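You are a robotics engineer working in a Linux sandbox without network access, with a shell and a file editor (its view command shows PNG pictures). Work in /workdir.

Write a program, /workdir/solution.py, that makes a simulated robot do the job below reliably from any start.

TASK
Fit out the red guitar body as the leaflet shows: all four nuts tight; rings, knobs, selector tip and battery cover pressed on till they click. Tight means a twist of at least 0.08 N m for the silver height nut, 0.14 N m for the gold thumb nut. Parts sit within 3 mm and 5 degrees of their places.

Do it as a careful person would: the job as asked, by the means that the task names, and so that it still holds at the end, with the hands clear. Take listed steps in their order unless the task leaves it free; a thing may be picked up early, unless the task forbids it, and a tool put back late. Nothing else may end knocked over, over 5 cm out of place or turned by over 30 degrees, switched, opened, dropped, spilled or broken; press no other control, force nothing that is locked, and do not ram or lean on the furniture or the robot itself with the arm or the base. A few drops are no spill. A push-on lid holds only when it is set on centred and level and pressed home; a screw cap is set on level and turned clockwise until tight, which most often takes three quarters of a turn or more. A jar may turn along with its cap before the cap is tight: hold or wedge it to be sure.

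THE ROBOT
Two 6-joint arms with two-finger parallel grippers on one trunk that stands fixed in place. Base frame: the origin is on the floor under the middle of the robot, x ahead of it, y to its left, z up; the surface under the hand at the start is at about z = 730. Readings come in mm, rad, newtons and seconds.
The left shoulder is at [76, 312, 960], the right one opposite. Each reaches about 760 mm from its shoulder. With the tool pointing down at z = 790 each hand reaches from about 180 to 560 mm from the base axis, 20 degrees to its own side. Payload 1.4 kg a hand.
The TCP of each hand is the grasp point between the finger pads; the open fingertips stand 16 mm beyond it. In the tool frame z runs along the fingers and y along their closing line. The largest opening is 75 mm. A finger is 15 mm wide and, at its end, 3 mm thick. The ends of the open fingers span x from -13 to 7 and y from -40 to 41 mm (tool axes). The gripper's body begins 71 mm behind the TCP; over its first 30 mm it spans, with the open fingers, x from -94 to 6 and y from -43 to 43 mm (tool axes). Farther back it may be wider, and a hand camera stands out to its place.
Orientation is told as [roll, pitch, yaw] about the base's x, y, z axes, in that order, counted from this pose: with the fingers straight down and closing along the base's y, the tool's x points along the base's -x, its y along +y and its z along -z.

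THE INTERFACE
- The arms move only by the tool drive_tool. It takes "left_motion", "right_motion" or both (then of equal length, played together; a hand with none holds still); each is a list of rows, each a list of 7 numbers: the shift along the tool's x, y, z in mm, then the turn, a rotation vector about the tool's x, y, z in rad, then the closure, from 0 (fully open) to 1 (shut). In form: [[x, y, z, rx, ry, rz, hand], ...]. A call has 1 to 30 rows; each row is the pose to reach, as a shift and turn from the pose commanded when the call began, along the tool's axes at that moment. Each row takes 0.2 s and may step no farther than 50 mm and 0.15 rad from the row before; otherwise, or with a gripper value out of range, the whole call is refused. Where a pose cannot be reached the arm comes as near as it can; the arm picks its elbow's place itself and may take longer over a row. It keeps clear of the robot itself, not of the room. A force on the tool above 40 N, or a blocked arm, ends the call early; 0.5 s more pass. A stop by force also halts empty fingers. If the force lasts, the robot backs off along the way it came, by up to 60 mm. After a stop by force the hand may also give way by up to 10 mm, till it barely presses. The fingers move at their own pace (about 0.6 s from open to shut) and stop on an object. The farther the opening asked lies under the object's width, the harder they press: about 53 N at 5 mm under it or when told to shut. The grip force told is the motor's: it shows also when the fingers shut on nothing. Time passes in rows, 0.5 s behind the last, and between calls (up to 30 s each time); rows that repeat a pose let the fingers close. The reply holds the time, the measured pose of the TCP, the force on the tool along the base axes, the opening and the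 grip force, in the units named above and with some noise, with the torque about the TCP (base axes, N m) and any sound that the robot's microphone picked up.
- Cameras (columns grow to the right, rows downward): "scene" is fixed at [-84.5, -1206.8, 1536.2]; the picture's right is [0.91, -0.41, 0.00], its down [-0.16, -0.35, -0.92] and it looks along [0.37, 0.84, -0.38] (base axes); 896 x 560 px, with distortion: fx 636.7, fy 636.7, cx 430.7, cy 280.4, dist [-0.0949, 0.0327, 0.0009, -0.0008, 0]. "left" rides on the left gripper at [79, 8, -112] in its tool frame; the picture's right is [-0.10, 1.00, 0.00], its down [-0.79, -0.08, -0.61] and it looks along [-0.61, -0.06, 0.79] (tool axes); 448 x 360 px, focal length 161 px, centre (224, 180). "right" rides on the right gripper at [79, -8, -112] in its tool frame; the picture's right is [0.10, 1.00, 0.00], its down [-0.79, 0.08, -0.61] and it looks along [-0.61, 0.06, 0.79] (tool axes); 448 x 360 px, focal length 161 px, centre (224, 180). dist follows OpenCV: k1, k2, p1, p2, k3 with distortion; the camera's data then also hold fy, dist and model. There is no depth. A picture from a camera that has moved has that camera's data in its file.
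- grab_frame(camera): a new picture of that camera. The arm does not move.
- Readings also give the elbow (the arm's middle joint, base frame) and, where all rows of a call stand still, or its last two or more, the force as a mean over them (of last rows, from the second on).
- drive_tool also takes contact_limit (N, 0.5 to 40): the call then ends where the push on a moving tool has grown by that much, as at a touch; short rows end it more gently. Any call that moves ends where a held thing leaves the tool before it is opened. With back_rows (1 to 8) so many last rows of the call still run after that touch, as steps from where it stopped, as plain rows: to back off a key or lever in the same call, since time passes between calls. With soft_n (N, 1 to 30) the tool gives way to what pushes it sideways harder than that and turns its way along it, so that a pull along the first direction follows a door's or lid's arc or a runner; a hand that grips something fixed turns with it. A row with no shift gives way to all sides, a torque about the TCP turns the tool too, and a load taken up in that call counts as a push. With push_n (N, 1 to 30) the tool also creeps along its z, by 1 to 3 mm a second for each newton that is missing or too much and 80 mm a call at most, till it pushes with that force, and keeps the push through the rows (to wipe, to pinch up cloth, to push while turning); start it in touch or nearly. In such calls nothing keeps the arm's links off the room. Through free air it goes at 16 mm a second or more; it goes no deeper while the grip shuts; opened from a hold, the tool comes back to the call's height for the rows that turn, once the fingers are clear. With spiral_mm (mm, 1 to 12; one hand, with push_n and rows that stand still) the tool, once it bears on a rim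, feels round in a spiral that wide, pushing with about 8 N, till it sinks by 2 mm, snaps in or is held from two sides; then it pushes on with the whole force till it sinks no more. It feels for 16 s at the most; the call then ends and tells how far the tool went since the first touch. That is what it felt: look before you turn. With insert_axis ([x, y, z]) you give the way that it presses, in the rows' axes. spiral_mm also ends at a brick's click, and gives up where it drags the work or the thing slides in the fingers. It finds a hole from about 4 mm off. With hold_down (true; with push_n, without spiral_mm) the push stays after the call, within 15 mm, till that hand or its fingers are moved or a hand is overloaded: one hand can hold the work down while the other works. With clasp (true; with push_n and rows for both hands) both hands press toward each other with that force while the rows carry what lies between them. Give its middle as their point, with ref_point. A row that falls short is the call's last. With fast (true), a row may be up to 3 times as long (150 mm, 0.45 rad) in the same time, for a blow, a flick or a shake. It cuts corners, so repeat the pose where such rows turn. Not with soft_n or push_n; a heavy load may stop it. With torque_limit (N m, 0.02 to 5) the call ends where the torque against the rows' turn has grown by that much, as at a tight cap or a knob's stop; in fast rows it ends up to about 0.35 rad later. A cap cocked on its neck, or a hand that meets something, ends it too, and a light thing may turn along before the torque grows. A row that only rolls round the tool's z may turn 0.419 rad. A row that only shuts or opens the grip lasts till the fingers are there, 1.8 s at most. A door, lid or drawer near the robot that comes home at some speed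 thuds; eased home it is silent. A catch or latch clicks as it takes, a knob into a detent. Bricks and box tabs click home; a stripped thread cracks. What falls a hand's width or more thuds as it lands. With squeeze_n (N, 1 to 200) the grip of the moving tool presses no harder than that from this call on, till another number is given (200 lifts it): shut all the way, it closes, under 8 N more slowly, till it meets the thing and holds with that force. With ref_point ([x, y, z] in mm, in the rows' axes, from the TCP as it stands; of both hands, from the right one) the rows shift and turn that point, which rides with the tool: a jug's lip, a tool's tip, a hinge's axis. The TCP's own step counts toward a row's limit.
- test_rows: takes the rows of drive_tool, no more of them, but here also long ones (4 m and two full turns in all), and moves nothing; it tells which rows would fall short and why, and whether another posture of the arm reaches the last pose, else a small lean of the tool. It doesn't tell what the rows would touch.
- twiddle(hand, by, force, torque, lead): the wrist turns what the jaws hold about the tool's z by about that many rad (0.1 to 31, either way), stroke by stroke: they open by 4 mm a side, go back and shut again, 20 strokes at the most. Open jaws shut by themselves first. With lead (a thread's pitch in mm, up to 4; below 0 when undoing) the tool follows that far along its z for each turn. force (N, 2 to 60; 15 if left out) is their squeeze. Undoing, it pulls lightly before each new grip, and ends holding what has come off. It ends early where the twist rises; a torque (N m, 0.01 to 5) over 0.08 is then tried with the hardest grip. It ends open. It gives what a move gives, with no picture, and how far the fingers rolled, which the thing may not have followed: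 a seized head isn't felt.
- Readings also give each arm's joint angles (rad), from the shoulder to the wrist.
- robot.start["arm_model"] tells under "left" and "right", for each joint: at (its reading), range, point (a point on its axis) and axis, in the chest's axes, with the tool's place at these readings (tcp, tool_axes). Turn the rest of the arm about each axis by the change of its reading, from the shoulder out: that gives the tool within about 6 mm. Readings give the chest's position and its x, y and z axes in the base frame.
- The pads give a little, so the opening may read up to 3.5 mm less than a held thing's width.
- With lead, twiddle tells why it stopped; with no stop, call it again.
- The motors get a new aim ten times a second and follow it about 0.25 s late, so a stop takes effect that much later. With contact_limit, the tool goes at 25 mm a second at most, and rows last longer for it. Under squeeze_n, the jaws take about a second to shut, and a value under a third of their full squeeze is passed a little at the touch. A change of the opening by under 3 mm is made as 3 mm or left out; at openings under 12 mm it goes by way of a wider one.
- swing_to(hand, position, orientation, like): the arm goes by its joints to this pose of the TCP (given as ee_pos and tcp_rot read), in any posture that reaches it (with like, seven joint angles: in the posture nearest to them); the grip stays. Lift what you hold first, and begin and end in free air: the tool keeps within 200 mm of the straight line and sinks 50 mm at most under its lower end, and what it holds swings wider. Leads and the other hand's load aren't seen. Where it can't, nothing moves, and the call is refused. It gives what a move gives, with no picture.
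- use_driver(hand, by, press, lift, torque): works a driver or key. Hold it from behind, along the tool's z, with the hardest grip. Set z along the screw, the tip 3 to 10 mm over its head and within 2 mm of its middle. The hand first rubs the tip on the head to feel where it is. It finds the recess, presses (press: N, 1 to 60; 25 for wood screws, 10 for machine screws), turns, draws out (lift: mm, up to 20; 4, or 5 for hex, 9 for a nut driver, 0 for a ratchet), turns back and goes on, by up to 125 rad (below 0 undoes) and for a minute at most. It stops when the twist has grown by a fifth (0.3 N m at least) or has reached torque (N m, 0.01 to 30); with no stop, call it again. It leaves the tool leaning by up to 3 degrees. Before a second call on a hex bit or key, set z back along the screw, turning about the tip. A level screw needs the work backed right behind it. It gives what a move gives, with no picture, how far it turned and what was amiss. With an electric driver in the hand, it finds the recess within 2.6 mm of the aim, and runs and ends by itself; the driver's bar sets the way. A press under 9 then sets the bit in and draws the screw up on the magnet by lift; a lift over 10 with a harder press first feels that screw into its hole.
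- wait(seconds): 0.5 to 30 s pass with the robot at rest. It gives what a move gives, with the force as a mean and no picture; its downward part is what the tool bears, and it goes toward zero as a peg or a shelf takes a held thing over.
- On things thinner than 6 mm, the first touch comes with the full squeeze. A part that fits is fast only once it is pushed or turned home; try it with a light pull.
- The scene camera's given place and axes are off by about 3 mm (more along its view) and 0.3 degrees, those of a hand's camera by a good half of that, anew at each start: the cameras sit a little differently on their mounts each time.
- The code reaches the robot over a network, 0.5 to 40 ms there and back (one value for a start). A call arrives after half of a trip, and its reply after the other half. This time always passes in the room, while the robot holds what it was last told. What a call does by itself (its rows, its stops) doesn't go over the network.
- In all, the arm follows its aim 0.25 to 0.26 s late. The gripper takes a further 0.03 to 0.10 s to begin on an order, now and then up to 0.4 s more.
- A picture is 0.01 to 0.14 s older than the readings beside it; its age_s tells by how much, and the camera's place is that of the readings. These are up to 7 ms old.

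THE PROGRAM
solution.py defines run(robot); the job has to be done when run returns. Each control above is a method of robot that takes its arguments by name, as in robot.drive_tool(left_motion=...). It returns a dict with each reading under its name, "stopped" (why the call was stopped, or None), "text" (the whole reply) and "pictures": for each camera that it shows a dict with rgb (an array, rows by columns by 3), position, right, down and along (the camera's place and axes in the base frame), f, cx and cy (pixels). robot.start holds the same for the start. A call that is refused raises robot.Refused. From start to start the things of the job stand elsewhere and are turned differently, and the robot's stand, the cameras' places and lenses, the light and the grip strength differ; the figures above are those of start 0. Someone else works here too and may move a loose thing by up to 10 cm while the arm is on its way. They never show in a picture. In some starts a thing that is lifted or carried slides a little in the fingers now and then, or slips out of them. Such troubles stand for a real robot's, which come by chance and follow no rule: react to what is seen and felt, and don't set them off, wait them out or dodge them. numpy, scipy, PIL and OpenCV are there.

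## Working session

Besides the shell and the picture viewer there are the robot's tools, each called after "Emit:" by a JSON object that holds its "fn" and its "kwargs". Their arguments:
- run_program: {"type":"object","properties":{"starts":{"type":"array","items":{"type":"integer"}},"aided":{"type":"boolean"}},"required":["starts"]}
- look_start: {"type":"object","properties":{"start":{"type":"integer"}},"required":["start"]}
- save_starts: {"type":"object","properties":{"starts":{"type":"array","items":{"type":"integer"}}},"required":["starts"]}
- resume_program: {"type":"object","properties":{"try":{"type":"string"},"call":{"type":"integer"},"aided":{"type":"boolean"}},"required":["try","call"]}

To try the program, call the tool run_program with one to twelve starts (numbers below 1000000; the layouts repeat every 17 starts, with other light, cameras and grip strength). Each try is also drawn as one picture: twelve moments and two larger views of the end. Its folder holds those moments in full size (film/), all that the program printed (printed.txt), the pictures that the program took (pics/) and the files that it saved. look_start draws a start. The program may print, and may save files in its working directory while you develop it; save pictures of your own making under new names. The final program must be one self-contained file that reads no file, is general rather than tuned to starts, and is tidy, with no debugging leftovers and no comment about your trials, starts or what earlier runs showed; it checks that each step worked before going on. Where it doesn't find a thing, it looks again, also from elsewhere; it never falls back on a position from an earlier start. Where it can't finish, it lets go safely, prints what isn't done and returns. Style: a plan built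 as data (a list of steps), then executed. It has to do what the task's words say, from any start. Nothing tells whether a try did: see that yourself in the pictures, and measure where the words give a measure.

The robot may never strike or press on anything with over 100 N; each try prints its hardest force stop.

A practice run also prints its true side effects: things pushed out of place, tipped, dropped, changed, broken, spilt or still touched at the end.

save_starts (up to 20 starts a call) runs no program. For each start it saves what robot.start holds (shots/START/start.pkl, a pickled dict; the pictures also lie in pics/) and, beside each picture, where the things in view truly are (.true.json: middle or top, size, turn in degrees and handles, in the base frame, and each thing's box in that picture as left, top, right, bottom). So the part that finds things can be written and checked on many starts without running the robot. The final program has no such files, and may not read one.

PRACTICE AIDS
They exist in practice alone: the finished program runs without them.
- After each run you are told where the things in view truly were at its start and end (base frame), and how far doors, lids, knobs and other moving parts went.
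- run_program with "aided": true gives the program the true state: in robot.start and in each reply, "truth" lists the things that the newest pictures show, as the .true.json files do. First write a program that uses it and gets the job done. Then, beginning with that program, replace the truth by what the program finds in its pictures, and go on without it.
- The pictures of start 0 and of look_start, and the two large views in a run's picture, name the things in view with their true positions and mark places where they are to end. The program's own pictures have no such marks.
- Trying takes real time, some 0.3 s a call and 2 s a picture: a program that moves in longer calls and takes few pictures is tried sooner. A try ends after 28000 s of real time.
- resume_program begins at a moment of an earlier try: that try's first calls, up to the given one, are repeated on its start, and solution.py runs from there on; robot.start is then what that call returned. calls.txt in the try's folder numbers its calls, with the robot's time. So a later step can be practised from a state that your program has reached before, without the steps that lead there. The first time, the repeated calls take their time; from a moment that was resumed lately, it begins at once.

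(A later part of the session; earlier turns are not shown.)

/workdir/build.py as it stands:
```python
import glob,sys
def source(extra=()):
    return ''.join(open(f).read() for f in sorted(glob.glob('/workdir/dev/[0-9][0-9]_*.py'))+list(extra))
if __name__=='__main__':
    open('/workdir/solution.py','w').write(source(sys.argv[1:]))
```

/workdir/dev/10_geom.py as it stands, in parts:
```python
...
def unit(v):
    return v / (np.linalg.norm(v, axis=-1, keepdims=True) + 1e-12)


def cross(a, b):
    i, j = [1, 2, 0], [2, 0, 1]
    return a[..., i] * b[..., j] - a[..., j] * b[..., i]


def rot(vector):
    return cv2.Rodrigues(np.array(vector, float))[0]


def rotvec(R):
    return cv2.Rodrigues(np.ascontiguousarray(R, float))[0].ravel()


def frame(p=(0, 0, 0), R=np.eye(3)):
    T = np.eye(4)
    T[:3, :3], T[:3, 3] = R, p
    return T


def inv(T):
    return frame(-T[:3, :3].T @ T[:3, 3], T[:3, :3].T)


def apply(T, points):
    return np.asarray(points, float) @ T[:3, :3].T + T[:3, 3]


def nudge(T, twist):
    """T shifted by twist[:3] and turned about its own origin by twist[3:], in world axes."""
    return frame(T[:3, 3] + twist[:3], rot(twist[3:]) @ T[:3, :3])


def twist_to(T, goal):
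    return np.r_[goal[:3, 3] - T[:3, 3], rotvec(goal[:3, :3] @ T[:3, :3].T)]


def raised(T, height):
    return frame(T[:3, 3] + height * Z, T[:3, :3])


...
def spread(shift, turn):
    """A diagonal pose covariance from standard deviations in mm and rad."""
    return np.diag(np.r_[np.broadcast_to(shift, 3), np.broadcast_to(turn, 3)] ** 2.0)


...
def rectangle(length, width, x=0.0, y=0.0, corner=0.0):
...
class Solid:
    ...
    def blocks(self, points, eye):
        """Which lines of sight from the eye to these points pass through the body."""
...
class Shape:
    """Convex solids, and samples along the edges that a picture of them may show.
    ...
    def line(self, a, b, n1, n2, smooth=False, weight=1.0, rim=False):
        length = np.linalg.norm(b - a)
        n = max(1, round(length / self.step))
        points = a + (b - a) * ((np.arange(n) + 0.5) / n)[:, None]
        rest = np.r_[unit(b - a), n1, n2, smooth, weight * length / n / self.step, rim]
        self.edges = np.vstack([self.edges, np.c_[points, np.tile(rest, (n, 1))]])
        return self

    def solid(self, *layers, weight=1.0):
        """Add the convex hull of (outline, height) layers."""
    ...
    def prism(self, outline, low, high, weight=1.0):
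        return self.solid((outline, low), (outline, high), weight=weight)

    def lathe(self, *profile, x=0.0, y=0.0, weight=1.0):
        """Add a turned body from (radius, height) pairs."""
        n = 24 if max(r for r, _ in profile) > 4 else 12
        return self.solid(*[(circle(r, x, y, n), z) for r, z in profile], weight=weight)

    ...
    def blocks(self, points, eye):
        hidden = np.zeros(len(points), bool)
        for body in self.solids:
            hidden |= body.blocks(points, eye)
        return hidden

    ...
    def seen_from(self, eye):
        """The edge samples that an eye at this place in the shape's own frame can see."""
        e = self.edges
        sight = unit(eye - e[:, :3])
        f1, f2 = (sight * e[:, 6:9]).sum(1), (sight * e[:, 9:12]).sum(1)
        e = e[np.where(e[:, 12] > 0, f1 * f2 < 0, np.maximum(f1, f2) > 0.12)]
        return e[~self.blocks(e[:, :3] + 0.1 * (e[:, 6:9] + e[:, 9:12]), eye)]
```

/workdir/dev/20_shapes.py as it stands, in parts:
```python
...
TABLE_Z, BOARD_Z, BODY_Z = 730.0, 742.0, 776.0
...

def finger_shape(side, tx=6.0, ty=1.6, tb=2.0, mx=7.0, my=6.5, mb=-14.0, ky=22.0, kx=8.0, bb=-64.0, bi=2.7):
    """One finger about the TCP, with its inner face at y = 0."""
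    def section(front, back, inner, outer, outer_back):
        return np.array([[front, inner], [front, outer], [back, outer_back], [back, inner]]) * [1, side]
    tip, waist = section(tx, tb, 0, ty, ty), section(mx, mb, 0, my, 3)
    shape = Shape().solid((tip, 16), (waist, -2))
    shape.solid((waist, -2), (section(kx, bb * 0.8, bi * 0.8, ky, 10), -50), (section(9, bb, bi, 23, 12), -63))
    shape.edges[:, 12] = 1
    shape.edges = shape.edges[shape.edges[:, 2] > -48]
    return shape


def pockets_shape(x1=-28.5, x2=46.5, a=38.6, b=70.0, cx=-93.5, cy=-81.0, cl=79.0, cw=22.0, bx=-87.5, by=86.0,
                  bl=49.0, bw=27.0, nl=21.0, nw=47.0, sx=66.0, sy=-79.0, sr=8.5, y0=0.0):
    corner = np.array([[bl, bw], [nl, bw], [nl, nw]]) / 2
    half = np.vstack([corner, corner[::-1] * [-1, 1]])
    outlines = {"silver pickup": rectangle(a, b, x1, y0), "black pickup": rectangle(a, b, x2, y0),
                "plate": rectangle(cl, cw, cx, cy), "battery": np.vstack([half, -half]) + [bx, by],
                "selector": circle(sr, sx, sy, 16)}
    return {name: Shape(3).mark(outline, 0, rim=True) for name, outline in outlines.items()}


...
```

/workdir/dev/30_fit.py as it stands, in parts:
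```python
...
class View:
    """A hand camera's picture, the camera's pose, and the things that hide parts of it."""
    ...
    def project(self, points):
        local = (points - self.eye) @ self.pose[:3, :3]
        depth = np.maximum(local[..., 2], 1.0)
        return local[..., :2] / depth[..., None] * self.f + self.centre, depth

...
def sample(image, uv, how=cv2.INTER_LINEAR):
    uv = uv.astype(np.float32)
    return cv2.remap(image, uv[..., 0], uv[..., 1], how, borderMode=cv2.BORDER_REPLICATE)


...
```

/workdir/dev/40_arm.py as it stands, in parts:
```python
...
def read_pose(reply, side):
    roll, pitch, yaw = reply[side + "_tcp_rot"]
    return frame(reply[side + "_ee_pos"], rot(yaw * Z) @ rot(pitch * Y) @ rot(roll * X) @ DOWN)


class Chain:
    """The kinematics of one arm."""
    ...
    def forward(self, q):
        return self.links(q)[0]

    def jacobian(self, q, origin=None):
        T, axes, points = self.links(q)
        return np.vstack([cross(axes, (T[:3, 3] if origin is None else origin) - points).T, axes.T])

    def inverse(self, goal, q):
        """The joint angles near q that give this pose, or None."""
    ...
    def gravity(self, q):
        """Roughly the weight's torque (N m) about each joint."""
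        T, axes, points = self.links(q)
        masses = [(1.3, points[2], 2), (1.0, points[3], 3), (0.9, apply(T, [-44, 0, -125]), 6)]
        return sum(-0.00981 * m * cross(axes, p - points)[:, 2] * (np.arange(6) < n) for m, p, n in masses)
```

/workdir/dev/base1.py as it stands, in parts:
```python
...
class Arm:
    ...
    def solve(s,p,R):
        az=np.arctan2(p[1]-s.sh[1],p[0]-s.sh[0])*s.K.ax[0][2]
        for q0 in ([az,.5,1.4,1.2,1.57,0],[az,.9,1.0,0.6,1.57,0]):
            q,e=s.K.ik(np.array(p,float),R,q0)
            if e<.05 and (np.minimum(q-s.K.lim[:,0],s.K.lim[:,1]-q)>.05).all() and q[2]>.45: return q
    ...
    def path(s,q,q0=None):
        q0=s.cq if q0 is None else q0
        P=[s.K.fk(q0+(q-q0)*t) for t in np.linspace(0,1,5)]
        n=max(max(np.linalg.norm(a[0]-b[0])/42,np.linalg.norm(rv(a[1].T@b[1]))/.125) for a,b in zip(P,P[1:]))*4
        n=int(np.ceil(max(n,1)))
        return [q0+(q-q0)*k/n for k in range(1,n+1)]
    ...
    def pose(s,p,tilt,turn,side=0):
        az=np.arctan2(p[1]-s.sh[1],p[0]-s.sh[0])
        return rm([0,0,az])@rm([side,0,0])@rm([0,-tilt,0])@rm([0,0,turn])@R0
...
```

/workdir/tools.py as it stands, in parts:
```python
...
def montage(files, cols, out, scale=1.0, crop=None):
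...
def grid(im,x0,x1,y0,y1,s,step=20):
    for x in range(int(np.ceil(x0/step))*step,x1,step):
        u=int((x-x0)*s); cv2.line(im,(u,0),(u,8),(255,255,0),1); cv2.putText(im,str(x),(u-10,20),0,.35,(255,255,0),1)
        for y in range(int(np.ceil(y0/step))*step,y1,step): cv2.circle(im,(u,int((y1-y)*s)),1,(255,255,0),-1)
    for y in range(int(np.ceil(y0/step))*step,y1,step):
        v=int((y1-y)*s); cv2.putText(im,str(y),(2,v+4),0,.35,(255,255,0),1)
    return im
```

```bash
cd /workdir && tail -n 32 runs/004_start9/solution.py; head -c 3500 runs/004_start9/printed.txt; echo; tail -n 25 runs/005_start9/solution.py;  head -c 2500 runs/005_start9/printed.txt
```

```text
        for _ in range(it):
            a,B,J=s.fk(q,True)
            e=np.r_[p-a,cv2.Rodrigues(R@B.T)[0].ravel()]*W; J=J*W[:,None]
            if np.linalg.norm(e)<1e-3: break
            d=np.linalg.solve(J.T@J+np.eye(6)*(1+min(np.linalg.norm(e),100)**2*0.1),J.T@e)
            q=np.clip(q+d*min(1,0.5/np.abs(d).max()),s.lim[:,0],s.lim[:,1])
        return q,np.linalg.norm(e)
def run(robot):
    L=Arm(robot,'left'); K=Kin(robot.start['arm_model']['left']); k=[0,1,3,4,5,6]
    D=[]
    def rec(tag):
        qc,e=K.ik(L.cp,L.cR,L.q[k]); qm,e2=K.ik(L.p,L.R,L.q[k])
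        D.append(dict(tag=tag,cp=L.cp,cR=L.cR,p=L.p,R=L.R,q=L.q[k],qc=qc,qm=qm,F=L.rep['left_ft_force'],T=L.rep['left_wrist_torque'],t=L.rep['t']))
    P=np.array([420,170,860.]); R=rpy(0,0,-0.3)
    L.go(P,R); rec('a')
    for i in range(3):
        L.take(robot.wait(seconds=1+2*i)); rec('wait')
    for ax in range(3):
        for d in [2,4,6,8,10,12,14,12,10,8,6,4,2,0,-2,-4,-6,-8,0]:
            L.go(P+np.eye(3)[ax]*d,R,hold=0); rec('ax%d %d'%(ax,d))
    for d in [1,2,3,4,3,2,1,0,-1,-2,0]:
        L.go(P,rpy(0,0,-0.3+d*0.01),hold=0); rec('yaw %d'%d)
    rng=np.random.default_rng(0)
    for i in range(6):
        p=P+rng.uniform(-40,40,3); r=[0,0,-0.3]+rng.uniform(-.2,.2,3)
        t=time.time()
        L.take(robot.swing_to(hand='left',position=list(p),orientation=list(r))); L.cp=p; L.cR=rpy(*r); rec('swing'); print(time.time()-t,L.rep['text'][:200])
        L.go(p,L.cR,hold=0); rec('still')
    for i in range(30):
        p=P+rng.uniform(-30,30,3); r=[0,0,-0.3]+rng.uniform(-.2,.2,3)
        L.go(p,rpy(*r),hold=i%3); rec('rand%d'%(i%3))
    pickle.dump(D,open('d.pkl','wb'))
left go [420. 170. 860.] err [-4.1  2.7  1. ] rot [0.1 0.5 1. ] F [-5.8, 2.0, 0.4] stop None dt 0.51 t 1.9
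left go [422. 170. 860.] err [-1.9  1.2  3.3] rot [-0.1 -0.3  0.8] F [-7.2, 2.9, -0.4] stop None dt 0.48 t 13.2
left go [424. 170. 860.] err [-1.1  0.9  3.8] rot [-0.2 -0.5  0.7] F [-7.3, 2.2, 0.0] stop None dt 0.19 t 13.9
left go [426. 170. 860.] err [-0.7  0.7  4.4] rot [-0.3 -0.7  0.7] F [-7.2, 2.8, -0.9] stop None dt 0.22 t 14.6
left go [428. 170. 860.] err [-1.   0.1  2.5] rot [-0.3 -0.7  0.6] F [-7.4, 3.0, -0.7] stop None dt 0.23 t 15.4
left go [430. 170. 860.] err [-0.5 -0.4  3.7] rot [-0.4 -1.   0.6] F [-7.3, 1.7, -0.1] stop None dt 0.21 t 16.1
left go [432. 170. 860.] err [-1.  -0.4  4. ] rot [-0.4 -0.8  0.5] F [-7.5, 2.2, -1.3] stop None dt 0.19 t 16.8
left go [434. 170. 860.] err [-0.6 -0.9  4.4] rot [-0.3 -0.9  0.5] F [-7.7, 1.6, -0.4] stop None dt 0.21 t 17.5
left go [432. 170. 860.] err [ 1.3 -1.   4.5] rot [-0.4 -0.8  0.4] F [-3.1, 0.6, -0.3] stop None dt 0.42 t 18.2
left go [430. 170. 860.] err [ 3.2 -1.1  4.5] rot [-0.4 -0.8  0.4] F [2.0, -0.5, 1.2] stop None dt 0.19 t 19.0
left go [428. 170. 860.] err [ 1.7 -0.5  2. ] rot [-0.1 -0.3  0.4] F [3.0, -0.8, 1.5] stop None dt 0.20 t 19.7
left go [426. 170. 860.] err [0.9 0.4 0.2] rot [0.1 0.2 0.3] F [4.0, -1.8, 1.1] stop None dt 0.19 t 20.4
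left go [424. 170. 860.] err [-0.7  1.  -2.7] rot [0.2 0.8 0.3] F [5.9, -1.7, 0.1] stop None dt 0.19 t 21.1
left go [422. 170. 860.] err [-0.2  1.2 -4.7] rot [0.3 1.  0.2] F [7.7, -2.2, 0.5] stop None dt 0.18 t 21.8
left go [420. 170. 860.] err [-0.8  2.  -7.4] rot [0.4 1.4 0.2] F [7.2, -2.1, 0.1] stop None dt 0.21 t 22.6
left go [418. 170. 860.] err [-0.5  2.5 -7.8] rot [0.4 1.4 0.2] F [7.8, -1.5, -0.8] stop None dt 0.43 t 23.3
left go [416. 170. 860.] err [ 0.1  2.7 -7.5] rot [0.4 1.4 0.2] F [7.3, -1.9, -0.7] stop None dt 0.20 t 24.0
left go [414. 170. 860.] err [-0.1  3.2 -6.5] rot [0.4 1.3 0.1] F [7.1, -1.5, 0.3] stop None dt 0.19 t 24.7
left go [412. 170. 860.] err [-0.2  3.7 -6.7] rot [0.4 1.4 0.1] F [6.6, -2.9, -1.3] stop None dt 0.22 t 25.4
left go [420. 170. 860.] err [-2.6  1.9 -3.2] rot [0.1 0.4 0.1] F [-2.8, 0.8, -0.4] stop None dt 0.21 t 26.2
left go [420. 172. 860.] err [-1.8  0.9 -3. ] rot [0.1 0.3 0.3] F [-2.1, 0.5, -1.5] stop None dt 0.22 t 26.9
left go [420. 174. 860.] err [-1.2 -0.6 -3. ] rot [0.1 0.3 0.3] F [0.6, -0.6, -1.2] stop None dt 0.18 t 27.6
left go [420. 176. 860.] err [-1.1 -2.3 -3. ] rot [0.1 0.3 0.3] F [-0.1, -1.1, -0.6] stop None dt 0.42 t 28.3
left go [420. 178. 860.] err [-0.4 -2.1 -2.9] rot [0.1 0.3 0.3] F [3.4, -0.6, -0.7] stop None dt 0.20 t 29.1
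left go [420. 180. 860.] err [ 0.1 -2.6 -2.9] rot [0.1 0.3 0.3] F [3.7, -2.0, 0.1] stop None dt 0.21 t 29.8
left go [420. 182. 860.] err [ 0.6 -3.1 -2.9] rot [0.1 0.3 0.3] F [5.0, -2.4, -0.2] stop None dt 0.19 t 30.5
left go [420. 184. 860.] err [-0.6 -2.8 -3.8] rot [0.2 0.5 0.3] F [5.1, -4.0, 0.2] stop None dt 0.19 t 31.2
left go [420. 182. 860.] err [-0.7 -0.9 -3.8] rot [0.2 0.5 0.3] F [3.3, -0.7, 0.0] stop None dt 0.21 t 31.9
left go [420. 180. 860.] err [-1.1 -0.1 -3.8] rot [0.2 0.5 0.1] F [3.2, -1.4, -1.0] stop None dt 0.20 t 32.6
left go [420. 178. 860.] err [-1.1  1.4 -3.8] rot [ 0.2  0.5 -0. ] F [1.1, 0.2, -1.2] stop None dt 0.47 t 33.4
left go [420. 176. 860.] err [-1.2  3.1 -3.7] rot [0.2 0.5 0.1] F [1.5, 0.7, -0.8] stop None dt 0.19 t 34.1
left go [420. 174. 860.] err [-1.9  3.5 -3.8] rot [ 0.2  0.5 -0. ] F [0.4, 0.6, -0.5] stop None dt 0.19 t
        D.append(dict(tag=tag,cp=L.cp,cR=L.cR,p=L.p,R=L.R,q=L.q[k],qc=qc,qm=qm,F=L.rep['left_ft_force'],T=L.rep['left_wrist_torque'],t=L.rep['t']))
    def play(qs):
        rows=[]
        for q in qs:
            p,R=K.fk(q); rows.append([*map(float,L.cR.T@(p-L.cp)),*map(float,Rot.from_matrix(L.cR.T@R).as_rotvec()),0])
        L.take(robot.drive_tool(left_motion=rows)); L.cp,L.cR=p,R
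    P=np.array([420,170,860.]); R=rpy(0,0,-0.3)
    L.go(P,R); q0,_=K.ik(P,R,L.q[k])
    d=np.array([6,25,15,12,9,10])*1e-3
    alt=lambda a,b,n,rep=1:np.repeat(np.linspace(a,b,n)*(-1)**np.arange(n),rep)
    V={'s2.0-.8 n10':(alt(2,.8,10),[1,1,1,1,1,1]),'s1.5-.9 n10':(alt(1.5,.9,10),[1,1,1,1,1,1]),
       'o2.0-.8 n10':(alt(2,.8,10),[1,1,-1,1,1,1]),'o1.5-.9 n10':(alt(1.5,.9,10),[1,1,-1,1,1,1]),
       'm1.5-.9 n10':(alt(1.5,.9,10),[1,1,1,-1,1,1]),
       'd1.4-.7 n8':(alt(1.4,.7,8,2),[1,1,1,1,1,1]),'s2.0-.6 n20':(alt(2,.6,20),[1,1,1,1,1,1]),'s3-1 n10':(alt(3,1,10),[1,1,1,1,1,1])}
    rng=np.random.default_rng(0)
    for name,(amp,sg) in V.items():
        for i in range(10):
            q=q0+rng.uniform(-0.02,0.02,6)
            play([q]+[q+a*d*sg for a in amp]+[q]); rec(name)
    for i in range(30):
        q=q0+rng.uniform(-0.02,0.02,6)
        for it in range(4):
            qm,_=K.ik(L.p,L.R,L.q[k]); e=q-qm
            play([q+np.where(np.abs(e)>0.001,np.sign(e),0)*d]*2); rec('ff%d'%it); D[-1]['qc']=q; D[-1]['cp']=K.fk(q)[0]
    pickle.dump(D,open('d.pkl','wb'))
```

```bash
cd /workdir && cat > tmp/k.py <<'E'
from lib import *
for s in (9,4):
    D=pickle.load(open('runs/004_start%d/d.pkl'%s,'rb')); st=pickle.load(open('shots/%d/start.pkl'%s,'rb')); C=Chain(st,'left')
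    tau=[];e=[];tag=[]
    for d in D:
        J=C.jacobian(d['qm']); tau.append(J.T@np.r_[np.array(d['F'])/1000,d['T']]); e.append(d['qc']-d['qm']); tag.append(d['tag'])
    tau=np.array(tau);e=np.array(e); ok=np.array([not t.startswith(('swing','still')) for t in tag])
    for j in range(6):
        A=np.c_[e[ok,j],np.ones(ok.sum())]; k=np.linalg.lstsq(A,tau[ok,j],rcond=None)[0]; print(s,j,k,'res',np.std(A@k-tau[ok,j]).round(3),'tau range',tau[ok,j].min().round(2),tau[ok,j].max().round(2),'e range',(e[ok,j].min()*1000).round(),(e[ok,j].max()*1000).round())
    if s==9:
        for i in list(range(0,22))+list(range(72,90)): print(tag[i],D[i]['t'],(e[i]*1000).round(1),tau[i])
E
python3 tmp/k.py
```

```text
9 0 [-28.94   0.06] res 0.214 tau range -0.54 0.78 e range -6.0 9.0
9 1 [29.42  0.18] res 0.544 tau range -0.94 1.41 e range -31.0 26.0
9 2 [-115.35   -0.24] res 0.764 tau range -2.48 2.69 e range -30.0 16.0
9 3 [51.13  0.01] res 0.966 tau range -2.28 2.16 e range -44.0 56.0
9 4 [-4.66 -0.02] res 0.116 tau range -0.36 0.29 e range -28.0 28.0
9 5 [-3.66  0.  ] res 0.05 tau range -0.13 0.15 e range -31.0 23.0
a 1.9 [  4.7  11.1 -16.1  -4.    0.5 -12.3] [-0.01  0.53  1.88  1.56  0.04  0.03]
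wait 3.5 [  4.6   9.9 -13.7  -5.2   0.5 -11.4] [-0.17  1.    2.15  1.51  0.05  0.01]
wait 7.0 [  4.9  10.6 -14.   -3.6   0.4 -11.1] [ 0.01  0.82  2.15  1.63 -0.02 -0.02]
wait 12.5 [  4.4  10.4 -12.9  -2.5   0.3  -9.6] [-0.32  0.71  1.79  1.32  0.15 -0.03]
ax0 2 13.2 [  2.5  17.4 -14.6   2.2  -0.3 -11.5] [-0.17  0.89  2.45  1.84  0.08  0.02]
ax0 4 13.9 [  2.2  19.5 -15.4   5.8  -0.5  -9.8] [ 0.07  0.71  2.3   1.81 -0.08  0.07]
ax0 6 14.6 [  2.7  22.5 -17.4   8.9   1.4  -9.3] [-0.13  1.09  2.55  1.85  0.06  0.01]
ax0 8 15.4 [  1.   21.  -22.7  15.8   1.4  -9. ] [-0.18  0.95  2.48  1.81  0.04  0.01]
ax0 10 16.1 [  0.2  23.7 -21.9  16.3   1.2  -9.8] [ 0.27  0.68  2.19  1.71 -0.11  0.07]
ax0 12 16.8 [ -0.3  24.  -21.6  13.7   1.3  -8.3] [ 0.11  1.2   2.57  1.79 -0.08  0.05]
ax0 14 17.5 [ -1.8  22.1 -17.   10.9  -0.7  -9.8] [ 0.37  0.84  2.34  1.8  -0.16  0.07]
ax0 12 18.2 [ 0.  14.7 -3.9  5.3  1.4 -7. ] [ 0.13  0.41  0.99  0.74 -0.08  0.06]
ax0 10 19.0 [ 1.2  7.1  9.  -0.1  1.4 -5.8] [-0.11 -0.68 -0.89 -0.48  0.03  0.03]
ax0 8 19.7 [ 0.8 -0.   9.1 -4.1 -0.2 -6.2] [-0.11 -0.81 -1.19 -0.63  0.05  0.01]
ax0 6 20.4 [ 2.1 -5.7 10.  -7.2  0.1 -2.9] [ 0.11 -0.73 -1.42 -0.88 -0.06  0.05]
ax0 4 21.1 [  2.4 -13.1   8.4  -9.3   0.6  -2.6] [-0.14 -0.6  -1.82 -1.39  0.07 -0.  ]
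ax0 2 21.8 [  3.1 -20.9  12.6  -9.7   0.7   0.1] [-0.18 -0.94 -2.48 -1.81  0.08 -0.03]
ax0 0 22.6 [  4.5 -27.7  11.4  -8.7   1.    1.5] [-0.13 -0.82 -2.32 -1.77  0.08 -0.04]
ax0 -2 23.3 [  5.9 -29.7  12.6  -8.9   1.    2.9] [-0.45 -0.49 -2.23 -1.85  0.24 -0.05]
ax0 -4 24.0 [  6.8 -31.2  16.3 -11.1   1.1   3.8] [-0.23 -0.49 -2.15 -1.77  0.1  -0.03]
ax0 -6 24.7 [  7.7 -26.7  13.  -10.3   1.    5.7] [-0.31 -0.82 -2.26 -1.65  0.13 -0.09]
ax0 -8 25.4 [  8.8 -27.8  13.5 -11.6   1.1   6.8] [ 0.27 -0.31 -2.01 -1.78 -0.09 -0.04]
swing 62.7 [ -0.8  12.8 -24.   20.4 -35.2  20.1] [ 0.08  1.13  1.99  1.3   0.15 -0.12]
still 63.4 [  0.2  12.9 -17.9  12.4 -10.5   8.5] [ 0.34  1.09  2.02  1.34  0.13 -0.13]
swing 64.3 [ -2.  -17.5  -8.7  22.3  54.  -33.9] [ 0.08  0.42  0.08 -0.27 -0.15  0.03]
still 65.0 [ -2.5 -16.7  -8.5  10.5  12.8  -9.9] [-0.02  0.44  0.05 -0.31 -0.13  0.1 ]
swing 66.1 [ -3.9  25.2 -23.7  33.  -28.   19.6] [ 0.57  1.57  2.57  2.21  0.03 -0.04]
still 66.8 [-3.6 18.9 -7.5  8.2 -8.2  9.9] [ 0.21  0.36  1.46  1.68  0.08 -0.1 ]
swing 68.0 [ -2.9 -28.6  12.6 -37.2  -9.7   5.3] [ 0.01 -0.77 -2.2  -1.59 -0.01  0.06]
still 68.7 [ -3.3 -29.   13.5 -12.   -9.4   7.8] [-0.51 -0.58 -2.41 -1.95  0.18 -0.03]
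swing 69.7 [  0.7  34.2 -16.2  50.4  37.8  17.6] [-0.78  0.57  2.02  1.85  0.2  -0.14]
still 70.5 [ -0.5  20.2 -14.5  14.2  14.5  11.1] [ 0.19  0.55  1.43  1.2  -0.19 -0.05]
swing 71.4 [ -6.4   0.   12.5 -47.6 -19.8 -26.5] [ 0.47 -0.28 -0.43 -0.21 -0.15  0.11]
still 72.1 [ -6.6  -0.2  12.7 -15.3  -9.3  -8.5] [-0.   -0.43 -0.47 -0.17  0.07  0.05]
rand0 73.0 [  0.2 -18.4   7.3  16.9 -28.  -18.1] [-0.41  0.39  0.19 -0.13  0.2   0.02]
rand1 74.3 [  3.2 -17.9   8.8  -9.3  15.8  16.7] [ 0.42 -0.58 -2.   -1.55 -0.22  0.03]
rand2 76.0 [ -4.9  21.  -14.1  12.   -7.   -8. ] [ 0.19  0.58  2.1   1.67 -0.05  0.13]
rand0 77.3 [  3.2 -21.6  10.2 -20.5  19.9  13.1] [ 0.12 -0.58 -1.82 -1.3  -0.03 -0.09]
rand1 78.4 [ -1.2  11.8 -10.6 -12.8  -9.1  13.4] [ 0.11  0.64  1.87  1.39  0.05 -0.1 ]
rand2 79.7 [  3.7  -3.9 -14.1   9.1 -13.5 -10.3] [-0.26  0.77  1.16  0.57  0.23 -0.02]
4 0 [-27.81   0.02] res 0.242 tau range -0.68 0.87 e range -9.0 9.0
4 1 [26.01  0.27] res 0.526 tau range -0.96 1.57 e range -31.0 33.0
4 2 [-107.39   -0.15] res 0.881 tau range -2.72 2.99 e range -35.0 22.0
4 3 [51.27  0.15] res 0.952 tau range -2.2 2.45 e range -50.0 59.0
4 4 [-2.28 -0.04] res 0.118 tau range -0.36 0.31 e range -28.0 30.0
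4 5 [-4.26  0.  ] res 0.049 tau range -0.14 0.16 e range -30.0 25.0
```

```bash
cd /workdir && cat > tmp/k.py <<'E'
from lib import *
for s in (9,4):
    D=pickle.load(open('runs/004_start%d/d.pkl'%s,'rb')); st=pickle.load(open('shots/%d/start.pkl'%s,'rb')); C=Chain(st,'left')
    D=[d for d in D if not d['tag'].startswith(('swing','rand0'))]
    for mode in ('pos','full',.01,.03,.1,.2,.4):
        A=[];b=[];A2=[];b2=[]
        for d in D:
            J=C.jacobian(d['qm']); J[:3]/=1000; e=d['qc']-d['qm']
            if mode=='pos': M=np.linalg.pinv(J[:3].T); M2=np.linalg.pinv(J[3:].T)
            elif mode=='full': M=np.linalg.pinv(J.T); M2=M[3:]; M=M[:3]
            else: M=np.linalg.solve(J@J.T+np.diag([0,0,0,1,1,1])*mode*10,J); M2=M[3:]; M=M[:3]
            A.append(M*e); b.append(d['F']); A2.append(M2*e); b2.append(d['T'])
        A=np.vstack(A);b=np.concatenate(b);A2=np.vstack(A2);b2=np.concatenate(b2)
        k=np.linalg.lstsq(A,b,rcond=None)[0]; k2=np.linalg.lstsq(A2,b2,rcond=None)[0]; print(s,mode,k,'res %.2f of %.2f'%(np.std(A@k-b),b.std()),k2,'res %.3f of %.3f'%(np.std(A2@k2-b2),b2.std()))
E
python3 tmp/k.py
```

```text
9 pos [ -40.18  -34.   -224.52  -43.72  -25.78  -43.05] res 1.59 of 3.01 [  4.72   0.41  -0.24 -12.31  -4.41  -8.39] res 0.023 of 0.042
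9 full [-36.75 -42.89 -34.94   8.76  -9.11  -5.62] res 1.12 of 3.01 [ 4.99  0.17  0.07 -2.7  -4.5  -4.31] res 0.025 of 0.042
9 0.01 [-39.15 -55.97 -47.26 -11.76 -90.29  -5.68] res 1.19 of 3.01 [ 5.57  0.19  0.09 -4.22 -5.1  -4.86] res 0.025 of 0.042
9 0.03 [-40.22 -59.72 -76.93 -32.22 -64.53  -7.44] res 1.33 of 3.01 [ 6.6   0.28  0.11 -7.19 -6.26 -5.87] res 0.025 of 0.042
9 0.1 [ -39.52  -49.93 -137.93  -41.59  -32.24  -11.74] res 1.49 of 3.01 [  9.8    0.63   0.24 -17.59 -10.04  -9.08] res 0.024 of 0.042
9 0.2 [ -39.32  -43.53 -170.31  -42.57  -26.56  -15.97] res 1.54 of 3.01 [ 14.08   1.09   0.5  -32.5  -15.13 -13.37] res 0.024 of 0.042
9 0.4 [ -39.32  -39.25 -193.48  -43.06  -24.91  -21.77] res 1.56 of 3.01 [ 22.47   1.94   1.1  -62.38 -24.99 -21.72] res 0.024 of 0.042
4 pos [ -41.65  -27.93 -188.53   -5.19   -2.52   42.15] res 1.96 of 3.12 [ -0.1   -0.39   0.37 -13.46  -5.76 -10.77] res 0.025 of 0.056
4 full [-38.09 -48.93 -24.8   -7.42 -70.68   0.28] res 1.27 of 3.12 [ 4.94 -0.1   0.05 -3.02 -6.21 -5.16] res 0.027 of 0.056
4 0.01 [-39.94 -62.05 -41.43 -22.64 -51.42   0.37] res 1.36 of 3.12 [ 5.21 -0.2  -0.1  -4.67 -6.98 -5.74] res 0.026 of 0.056
4 0.03 [-39.1  -62.68 -73.73 -29.58 -13.66  -1.  ] res 1.58 of 3.12 [ 5.67 -0.38 -0.31 -7.95 -8.44 -6.79] res 0.026 of 0.056
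4 0.1 [ -38.51  -46.74 -126.78  -17.48   -2.47   -1.83] res 1.83 of 3.12 [  7.14  -0.97  -0.95 -19.45 -13.21 -10.1 ] res 0.025 of 0.056
4 0.2 [ -38.65  -38.64 -150.93  -11.45   -1.11   -1.5 ] res 1.89 of 3.12 [  9.28  -1.83  -1.78 -35.95 -19.62 -14.55] res 0.025 of 0.056
4 0.4 [ -39.02  -33.66 -167.29   -8.25   -0.83    0.49] res 1.93 of 3.12 [ 13.73  -3.59  -3.34 -69.02 -32.1  -23.25] res 0.025 of 0.056
```

```bash
cd /workdir
python3 - <<'E'
s=open('/workdir/dev/20_shapes.py').read()
a=s.index('def finger_shape'); b=s.index('def pockets_shape')
s=s[:a]+'''def finger_shape(side):
    """One finger about the TCP, with its inner face at y = 0, and the outline that the camera sees."""
    def section(front, back, outer, outer_back):
        return np.array([[front, 0], [front, outer], [back, outer_back], [back, 0]]) * [1, side]
    waist = (section(7, -22, 5.2, 3), -7)
    shape = Shape(2).solid((section(7, -5, 2, 2), 15.5), waist, weight=0)
    shape.solid(waist, (section(8, -80, 26, 12), -64), weight=0)
    facing = unit(np.array([0.6, 0, -0.8]))
    for nodes in ([[8.1, 0.7, 13.7], [6.8, 4.2, 3.5], [6.8, 5.2, -7.5], [7.7, 20.4, -47.5]],
                  [[-3.7, -0.4, 13.7], [-17, -0.4, -1.5], [-49.5, 1.9, -37.5]]):
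        nodes = np.array(nodes) * [1, side, 1]
        for a, b in zip(nodes, nodes[1:]):
            shape.line(a, b, facing, facing)
    return shape


FINGERS = {side: finger_shape(side) for side in (-1, 1)}
PALM = Shape().prism(rectangle(104, 96, -42), -101, -60, weight=0).lathe((34, -240), (34, -101), x=-44, weight=0)


def hand_pieces(width):
    return [(FINGERS[side], frame([0, side * width / 2, 0])) for side in (-1, 1)] + [(PALM, np.eye(4))]


'''+s[b:]
open('/workdir/dev/20_shapes.py','w').write(s)
s=open('/workdir/dev/10_geom.py').read()
s=s.replace('''        return e[~self.blocks(e[:, :3] + 0.1 * (e[:, 6:9] + e[:, 9:12]), eye)]''','''        return e[~self.blocks(e[:, :3] + 0.1 * (e[:, 6:9] + e[:, 9:12]), eye)]

    def outline_only(self):
        shape = Shape()
        shape.edges = self.edges
        return shape''')
open('/workdir/dev/10_geom.py','w').write(s)
E
cat >> dev/40_arm.py <<'E'


def camera_pose(picture):
    axes = np.c_[picture["right"], picture["down"], picture["along"]]
    return frame(picture["position"], rot(rotvec(axes)))


class Geometry:
    """Where a hand and its camera truly are, given what the motors read.

    The unknowns are each joint's offset and sag, the first joint's play, and the tool's seat.
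    """

    SPREAD = np.r_[0.01, [0.03] * 2, [0.05] * 3, 0.003, 0.003, 0.01, 0.01, 0.2, [0.3] * 3, [0.002] * 3]
    USUAL = np.r_[np.zeros(10), -0.5, np.zeros(6)]

    def __init__(self, start, side):
        self.chain = Chain(start, side)
        self.errors = self.USUAL.copy()
        self.mount = inv(read_pose(start, side)) @ camera_pose(start["pictures"][side])

    def basis(self, q, lag=0.0):
        return np.c_[np.eye(6), np.diag(self.chain.gravity(q))[:, 1:5], np.eye(6)[:, 0] * lag]

    def seat(self):
        return frame(self.errors[11:14], rot(self.errors[14:]))

    def tool(self, q, lag=0.0):
        return self.chain.forward(q + self.basis(q, lag) @ self.errors[:11]) @ self.seat()

    def sensitivity(self, q, lag, origin):
        """How the unknowns shift and turn a frame at this origin that rides with the hand."""
        basis = self.basis(q, lag)
        T = self.tool(q, lag)
        joints = self.chain.jacobian(q + basis @ self.errors[:11], origin) @ basis
        return np.c_[joints, carry(T[:3, 3], origin) @ np.kron(np.eye(2), T[:3, :3])]

    def joints(self, goal, near):
        """The readings at which the tool is truly at the goal, or None."""
        q = self.chain.inverse(goal @ inv(self.seat()), near + self.basis(near) @ self.errors[:11])
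        return None if q is None else q - self.basis(q) @ self.errors[:11]

    def fit_mount(self, pictures, width):
        """Find the camera's place on the hand from the outline of the open fingers."""
        pieces = [(shape.outline_only(), T) for shape, T in hand_pieces(width)[:2]]
        views = [View(picture, self.mount) for picture in pictures]
        result = fit(views, pieces, np.eye(4), spread(1.7, 0.002), (7, 5, 3, 2))
        if result.score > 0.5:
            self.mount = inv(result.pose) @ self.mount


class Calibration:
    """The guitar body's pose and both arms' errors, from all sightings of the body."""

    def __init__(self, geometries, body):
        self.geometries, self.body, self.sightings = geometries, body, []
        n = len(Geometry.SPREAD)
        self.slots = {side: slice(6 + i * n, 6 + (i + 1) * n) for i, side in enumerate(geometries)}
        self.stiffness = np.r_[50, 50, 1, 0.002, 0.002, 0.3, np.tile(Geometry.SPREAD, 2)] ** -2.0
        self.cov = np.diag(1 / self.stiffness)

    def slope(self, side, q, lag, origin):
        J = np.zeros((6, len(self.stiffness)))
        J[:, :6] = -carry(self.body[:3, 3], origin)
        J[:, self.slots[side]] = self.geometries[side].sensitivity(q, lag, origin)
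        return J

    def wobble(self, side, q, origin):
        """The part of the hand's error that is new in each posture, as a covariance at an origin."""
        J = self.geometries[side].chain.jacobian(q, origin) * [8e-4, 8e-4, 8e-4, 2e-3, 2e-3, 2e-3]
        return J @ J.T + spread(0.2, 5e-4)

    def doubt(self, side, q, lag, origin):
        """The covariance of where this hand's camera sees a frame at the origin."""
        J = self.slope(side, q, lag, origin)
        return J @ self.cov @ J.T + self.wobble(side, q, origin)

    def add(self, side, q, lag, camera, result):
        noise = self.wobble(side, q, result.pose[:3, 3])
        weight = result.information @ np.linalg.inv(np.eye(6) + noise @ result.information)
        self.sightings.append((side, q, lag, inv(camera) @ result.pose, weight))
        self.solve()

    def solve(self, rounds=2):
        for _ in range(rounds):
            level = [0, 0, self.body[2, 3] - BODY_Z, *cross(Z, self.body[:3, 2])[:2], 0]
            away = np.r_[level, *(g.errors - g.USUAL for g in self.geometries.values())]
            A, b = np.diag(self.stiffness), -self.stiffness * away
            for side, q, lag, seen, weight in self.sightings:
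                geometry = self.geometries[side]
                miss = twist_to(self.body, geometry.tool(q, lag) @ geometry.mount @ seen)
                J = self.slope(side, q, lag, self.body[:3, 3])
                weight = weight / max(1, miss @ weight @ miss / 12) ** 0.5
                A, b = A + J.T @ weight @ J, b - J.T @ weight @ miss
            self.cov = np.linalg.inv(A)
            step = self.cov @ b
            self.body = nudge(self.body, step[:6])
            for side, geometry in self.geometries.items():
                geometry.errors = geometry.errors + step[self.slots[side]]
E
python3 - <<'E'
s=open('/workdir/dev/10_geom.py').read()
s=s.replace('''def raised(T, height):''','''def carry(origin, other):
    """The matrix that turns a twist about one origin into the same motion about another."""
    M = np.eye(6)
    M[:3, 3:] = cross(np.eye(3), other - origin).T
    return M


def raised(T, height):''')
open('/workdir/dev/10_geom.py','w').write(s)
E
cat > tmp/cal.py <<'E'
from lib import *
def pk(**P): return [(s,np.eye(4)) for s in pockets_shape(**P).values()]
def load(run,s):
    D=pickle.load(open('runs/%s%d/log.pkl'%(run,s),'rb')); st=pickle.load(open('shots/%d/start.pkl'%s,'rb'))
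    G={side:Geometry(st,side) for side in ('left','right')}
    for side in G: G[side].fit_mount([e['pic'] for e in D['log'] if e['cam']==side and e['width']>70][:24:3],75.)
    return D,G
def view(G,e):
    g=G[e['side']]; T=g.tool(e['q'],(e['cq']-e['q'])[0]); return View(e['pic'],T@g.mount,[(s,T@L) for s,L in hand_pieces(e['width'])])
def calibrate(D,G,c,pieces,verbose=False):
    C=Calibration(G,frame([*c,BODY_Z],rot(-np.pi/2*Z)))
    for side in G:
      first=True
      for e in [e for e in D['log'] if e['name']=='guitar' and e['side']==side]:
        v=view(G,e); lag=(e['cq']-e['q'])[0]; cov=C.doubt(side,e['q'],lag,C.body[:3,3])
        if first:
            r=max((fit([v],pieces,nudge(C.body,np.array([dx,dy,0,0,0,0.])),cov,(8,6,4,3,2)) for dx in (-14,0,14) for dy in (-14,0,14)),key=lambda r:r.score)
        else: r=fit([v],pieces,C.body,cov,(8,6,4,3,2))
        if verbose: print(side,'%.2f %.0f'%(r.score,r.amount),twist_to(C.body,r.pose)*[1,1,1,1e3,1e3,1e3],np.sqrt(np.diag(cov))[:3])
        if r.score>.45 and r.amount>40: C.add(side,e['q'],lag,v.pose,r); first=False
    return C
if __name__=='__main__':
  out={}
  for s,c in ((9,(467,42)),(4,(564,-56)),(16,(464,-106))):
    D,G=load('007_start',s); t=time.time(); C=calibrate(D,G,c,pk(),s==9); print(s,time.time()-t,C.body[:3,3],rotvec(C.body[:3,:3]))
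    for g in G.values(): print(g.errors*np.r_[[1e3]*10,1,1,1,1,1e3,1e3,1e3])
    out[s]=dict(body=C.body,errors={k:g.errors for k,g in G.items()})
  pickle.dump(out,open('tmp/cal.pkl','wb'))
E
python3 tmp/cal.py
```

```text
left 0.92 229 [-1.07  4.24  3.02  4.84 -0.13 -1.51] [54.47 52.13 22.39]
left 0.94 200 [-1.   -1.76  0.76 -1.7   0.55 -1.38] [1.94 4.34 1.39]
left 0.97 161 [ 0.31 -3.54 -0.96 -7.37 -1.31 -5.07] [2.61 1.7  2.66]
left 0.88 157 [-2.95 -0.86 -0.36 -1.14  7.21 -3.42] [1.94 1.43 0.99]
left 0.94 175 [ 0.4   1.63  0.28  1.91 -2.25  3.17] [0.94 1.01 1.  ]
left 0.85 156 [-2.19 -2.29 -0.4  -5.45  5.95 -2.92] [1.17 1.05 0.72]
left 0.81 146 [-0.07 -1.69  0.4  -3.99  2.6  -2.29] [0.97 0.88 0.62]
left 0.94 231 [ 0.26  0.13  0.39  1.24 -1.91  1.05] [0.9  0.94 0.82]
left 0.89 207 [-1.66 -0.17 -1.16 -0.94  3.64  1.07] [0.91 0.83 0.68]
left 0.91 179 [ 1.07  0.91  0.33  2.71 -3.37  1.42] [1.06 0.91 0.7 ]
left 0.92 146 [ 1.9  -0.7   0.06 -1.21 -2.52 -1.63] [0.94 0.92 0.65]
left 0.97 119 [ 2.21  1.27 -0.61  3.56 -5.54  0.87] [0.97 0.97 0.65]
left 0.90 209 [ 0.4  -0.6   0.64  3.33  0.34 -3.72] [0.88 0.8  0.55]
left 0.90 185 [ 0.32 -0.11 -0.47 -0.08  0.59  2.87] [0.86 0.74 0.61]
left 0.90 236 [ 1.81  0.84  0.04  2.5  -1.99 -9.57] [0.78 0.81 0.57]
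left 0.89 202 [ 0.48 -0.55  0.1  -2.35 -0.41 -0.08] [0.72 0.84 0.61]
left 0.90 195 [-0.14  0.39 -0.13  0.68  0.38  2.33] [1.04 0.81 0.63]
left 0.83 225 [-0.5  -1.58  0.28 -2.63  2.56 -2.04] [0.88 0.83 0.58]
left 0.90 203 [ 1.44  0.61  0.78  4.78  0.25 -4.26] [0.77 0.73 0.55]
left 0.93 209 [-0.08  0.99 -0.45  2.9   0.74  2.6 ] [0.81 0.74 0.52]
left 0.85 158 [-0.08 -0.5   0.29 -0.95  0.82 -0.31] [0.85 0.87 0.52]
left 0.92 183 [-0.02  1.52 -0.87  2.64  0.68  3.11] [0.91 0.78 0.73]
left 0.91 189 [-0.12 -0.74  0.41 -1.3  -0.38 -0.43] [0.76 0.94 0.65]
left 0.93 223 [-0.7  -0.46  0.04 -2.22  2.54  2.11] [0.79 0.77 0.58]
left 0.91 190 [ 0.27 -1.16 -0.5  -2.6   1.51 -2.69] [0.73 0.84 0.59]
left 0.95 171 [ 1.08  0.33  0.59 -0.07 -3.93 -2.  ] [0.88 0.72 0.68]
left 0.91 172 [-0.26 -0.24  0.38 -0.72  0.24  0.66] [0.76 0.78 0.55]
left 0.89 216 [-1.01 -1.8  -0.77 -4.13  3.25 -3.17] [0.91 0.81 0.52]
left 0.91 224 [ 1.61  0.36  1.16  1.72 -3.57  1.15] [0.84 0.77 0.53]
left 0.92 179 [-0.06 -0.51 -0.11 -3.05  1.68  1.27] [0.83 0.77 0.58]
right 0.90 245 [  6.    -8.11   2.25 -25.34  17.52   8.79] [17.07 16.67 25.96]
right 0.80 171 [-2.83 -1.55 -3.83 -5.18  6.89  2.78] [1.77 2.2  4.24]
right 0.84 129 [-0.46 -0.81 -1.1  -1.03  2.52  0.47] [1.15 0.99 0.91]
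right 0.00 0 [0. 0. 0. 0. 0. 0.] [1.4  1.13 1.15]
right 0.82 175 [-2.76  0.29 -0.37 -2.45  4.7   5.37] [1.39 1.09 0.82]
right 0.92 217 [-0.31 -0.76 -0.06 -1.85  1.21 -1.33] [0.99 0.92 0.74]
right 0.88 213 [ 0.21  0.96  0.86  4.8  -2.86 -0.54] [1.31 1.58 1.03]
right 0.84 189 [-0.33  0.43  0.02 -1.12 -0.22  1.15] [1.24 1.   0.78]
right 0.95 192 [ 0.2   2.52  0.29  4.36 -1.11 -4.32] [1.07 0.92 0.75]
right 0.81 184 [-0.53 -0.37 -0.05 -1.66  0.5   2.  ] [0.86 0.84 0.62]
right 0.81 144 [ 0.58 -0.84 -0.35 -2.84  0.01 -0.8 ] [1.01 0.86 1.06]
right 0.82 144 [-0.26 -0.37 -0.29 -2.12  0.46  1.14] [0.86 0.88 0.73]
right 0.85 183 [ 0.9   1.28 -0.13  3.67 -2.04 -1.79] [0.96 0.95 0.64]
right 0.82 162 [-0.75  0.84  0.43  1.28  0.78  2.21] [0.9  0.81 0.7 ]
right 0.81 187 [-0.62  0.28  0.01  0.06  0.    1.9 ] [0.96 0.82 0.69]
right 0.84 115 [ 0.55 -0.61 -0.56 -1.28 -0.38 -0.61] [0.97 0.75 0.78]
right 0.78 179 [ 0.1  -0.75  0.08 -2.26 -2.    0.24] [0.92 0.84 0.73]
right 0.91 176 [ 0.12  0.01  0.37  1.58 -0.44 -2.39] [0.91 0.78 0.76]
right 0.84 154 [-0.13 -0.44  0.33  0.04 -0.35 -0.15] [0.81 0.99 0.8 ]
right 0.93 144 [ 0.73 -0.12 -0.41 -0.79 -0.37 -4.26] [0.91 0.78 0.66]
right 0.89 67 [ 1.26 -1.18 -0.21 -1.77 -2.4  -2.68] [0.93 0.81 0.69]
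right 0.83 134 [-0.81  0.37 -0.23 -0.05  1.56  1.69] [0.78 0.82 0.65]
right 0.83 78 [ 0.77 -0.42 -0.25 -0.37 -1.02 -2.75] [0.82 0.78 0.66]
right 0.82 186 [ 1.15 -0.77 -0.37 -0.99 -0.31 -4.31] [1.   0.73 0.88]
right 0.77 35 [ 1.03 -1.   -1.25 -3.07 -2.41 -0.47] [0.98 0.79 0.71]
right 0.90 66 [-0.27  0.4   0.18  0.89  0.61  0.54] [1.   0.79 0.9 ]
right 0.82 160 [-1.46  0.79 -0.26  0.78  2.76  1.97] [0.85 0.81 0.61]
right 0.84 116 [ 0.62 -0.38  0.4   0.71 -1.32 -1.4 ] [0.82 0.87 0.82]
right 0.81 179 [-1.09  0.61 -0.22 -0.05  1.86  2.2 ] [0.81 0.85 0.7 ]
right 0.86 157 [ 0.39  0.76  0.23  1.49 -0.71  0.28] [0.96 0.91 0.66]
9 3.5078492164611816 [467.22  49.96 777.06] [-0.    0.01 -1.55]
[-13.37  -4.98  -4.69  -7.03   2.36   9.37   1.22   1.98  11.48  12.72  -0.6   -1.12  -0.34  -0.2   -1.61  -1.92   0.65]
[ 16.58 -13.33   8.19 -41.81   0.72  17.3    1.49  -0.05   8.6    8.69  -0.56  -0.65   0.2   -0.18   0.71  -2.33  -0.36]
4 3.6673858165740967 [560.03 -58.87 776.88] [-0.    0.   -1.57]
[  9.93 -22.77  12.09 -12.46  -0.02  -6.93   1.67   0.28  13.84  22.71  -0.47  -0.37   0.13  -0.32  -0.01  -4.48  -0.24]
[-12.19  -6.65   1.49   5.19 -24.19 -17.65   1.02   2.1    4.04  12.19  -0.56  -0.65   0.13  -0.09   0.3   -3.86  -0.29]
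16 3.5692672729492188 [ 462.51 -100.26  777.47] [-0.    0.   -1.55]
[-13.56  -5.46   1.37  24.45   1.88  17.66   1.01   1.23  13.99  12.97  -0.46  -0.88   0.14  -0.12   0.34  -1.83  -0.3 ]
[ 36.8  -17.24  -3.22 -25.16  31.13 -64.93   1.81   2.4    5.43  13.08  -0.48  -1.39   0.32  -0.06   2.16  -1.78  -0.74]
```

```bash
cd /workdir && cat > tmp/top.py <<'E'
from lib import *
sys.path.insert(0,'tmp'); from cal import *
from tools import grid
K=pickle.load(open('tmp/cal.pkl','rb'))
def views(s,names):
    D,G=load('007_start',s)
    for k in G: G[k].errors=K[s]['errors'][k]
    out=[]
    for e in D['log']:
        if e['name'].split()[0] in names:
            v=view(G,e)
            if e['name']=='guitar':
                r=fit([v],pk(),K[s]['body'],spread(1.,.003),(4,3,2))
                if r.score<.6: continue
                v.pose=K[s]['body']@inv(r.pose)@v.pose
            out.append(v)
    return out
def stack(V,B,z,x0,x1,y0,y1,sc):
    xs=np.arange(x0,x1,1/sc); ys=np.arange(y1,y0,-1/sc); XX,YY=np.meshgrid(xs,ys); P=apply(B,np.stack([XX,YY,0*XX+z],-1).reshape(-1,3))
    S=[]
    for v in V:
        uv,d=v.project(P); ok=(d>30)&(uv>1).all(1)&(uv<v.size-2).all(1)&~((uv[:,1]>150)&(np.abs(uv[:,0]-224)<140))
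        im=sample(v.rgb,uv.reshape(*XX.shape,2),cv2.INTER_CUBIC).astype(np.float16); im[~ok.reshape(XX.shape)]=np.nan; S.append(im)
    S=np.sort(np.array(S),0); n=(~np.isnan(S)).sum(0)
    return np.nan_to_num(np.take_along_axis(S,(n//2)[None],0)[0]).astype(np.uint8)[...,::-1].copy()
if __name__=='__main__':
    V=views(9,['guitar']); B=K[9]['body']
    im=stack(V[::2],B,0,-200,200,-150,150,3); grid(im,-200,200,-150,150,3); cv2.imwrite('tmp/a.png',im)
    ims=[]
    for s in (9,4,16):
        V=views(s,['guitar','survey']); im=stack(V[::2],K[s]['body'],-35,-500,500,-200,200,1.2); grid(im,-500,500,-200,200,1.2,50); ims.append(im)
    montage(ims,1,'tmp/b.png')
E
python3 tmp/top.py
```

```text
(no output)
```

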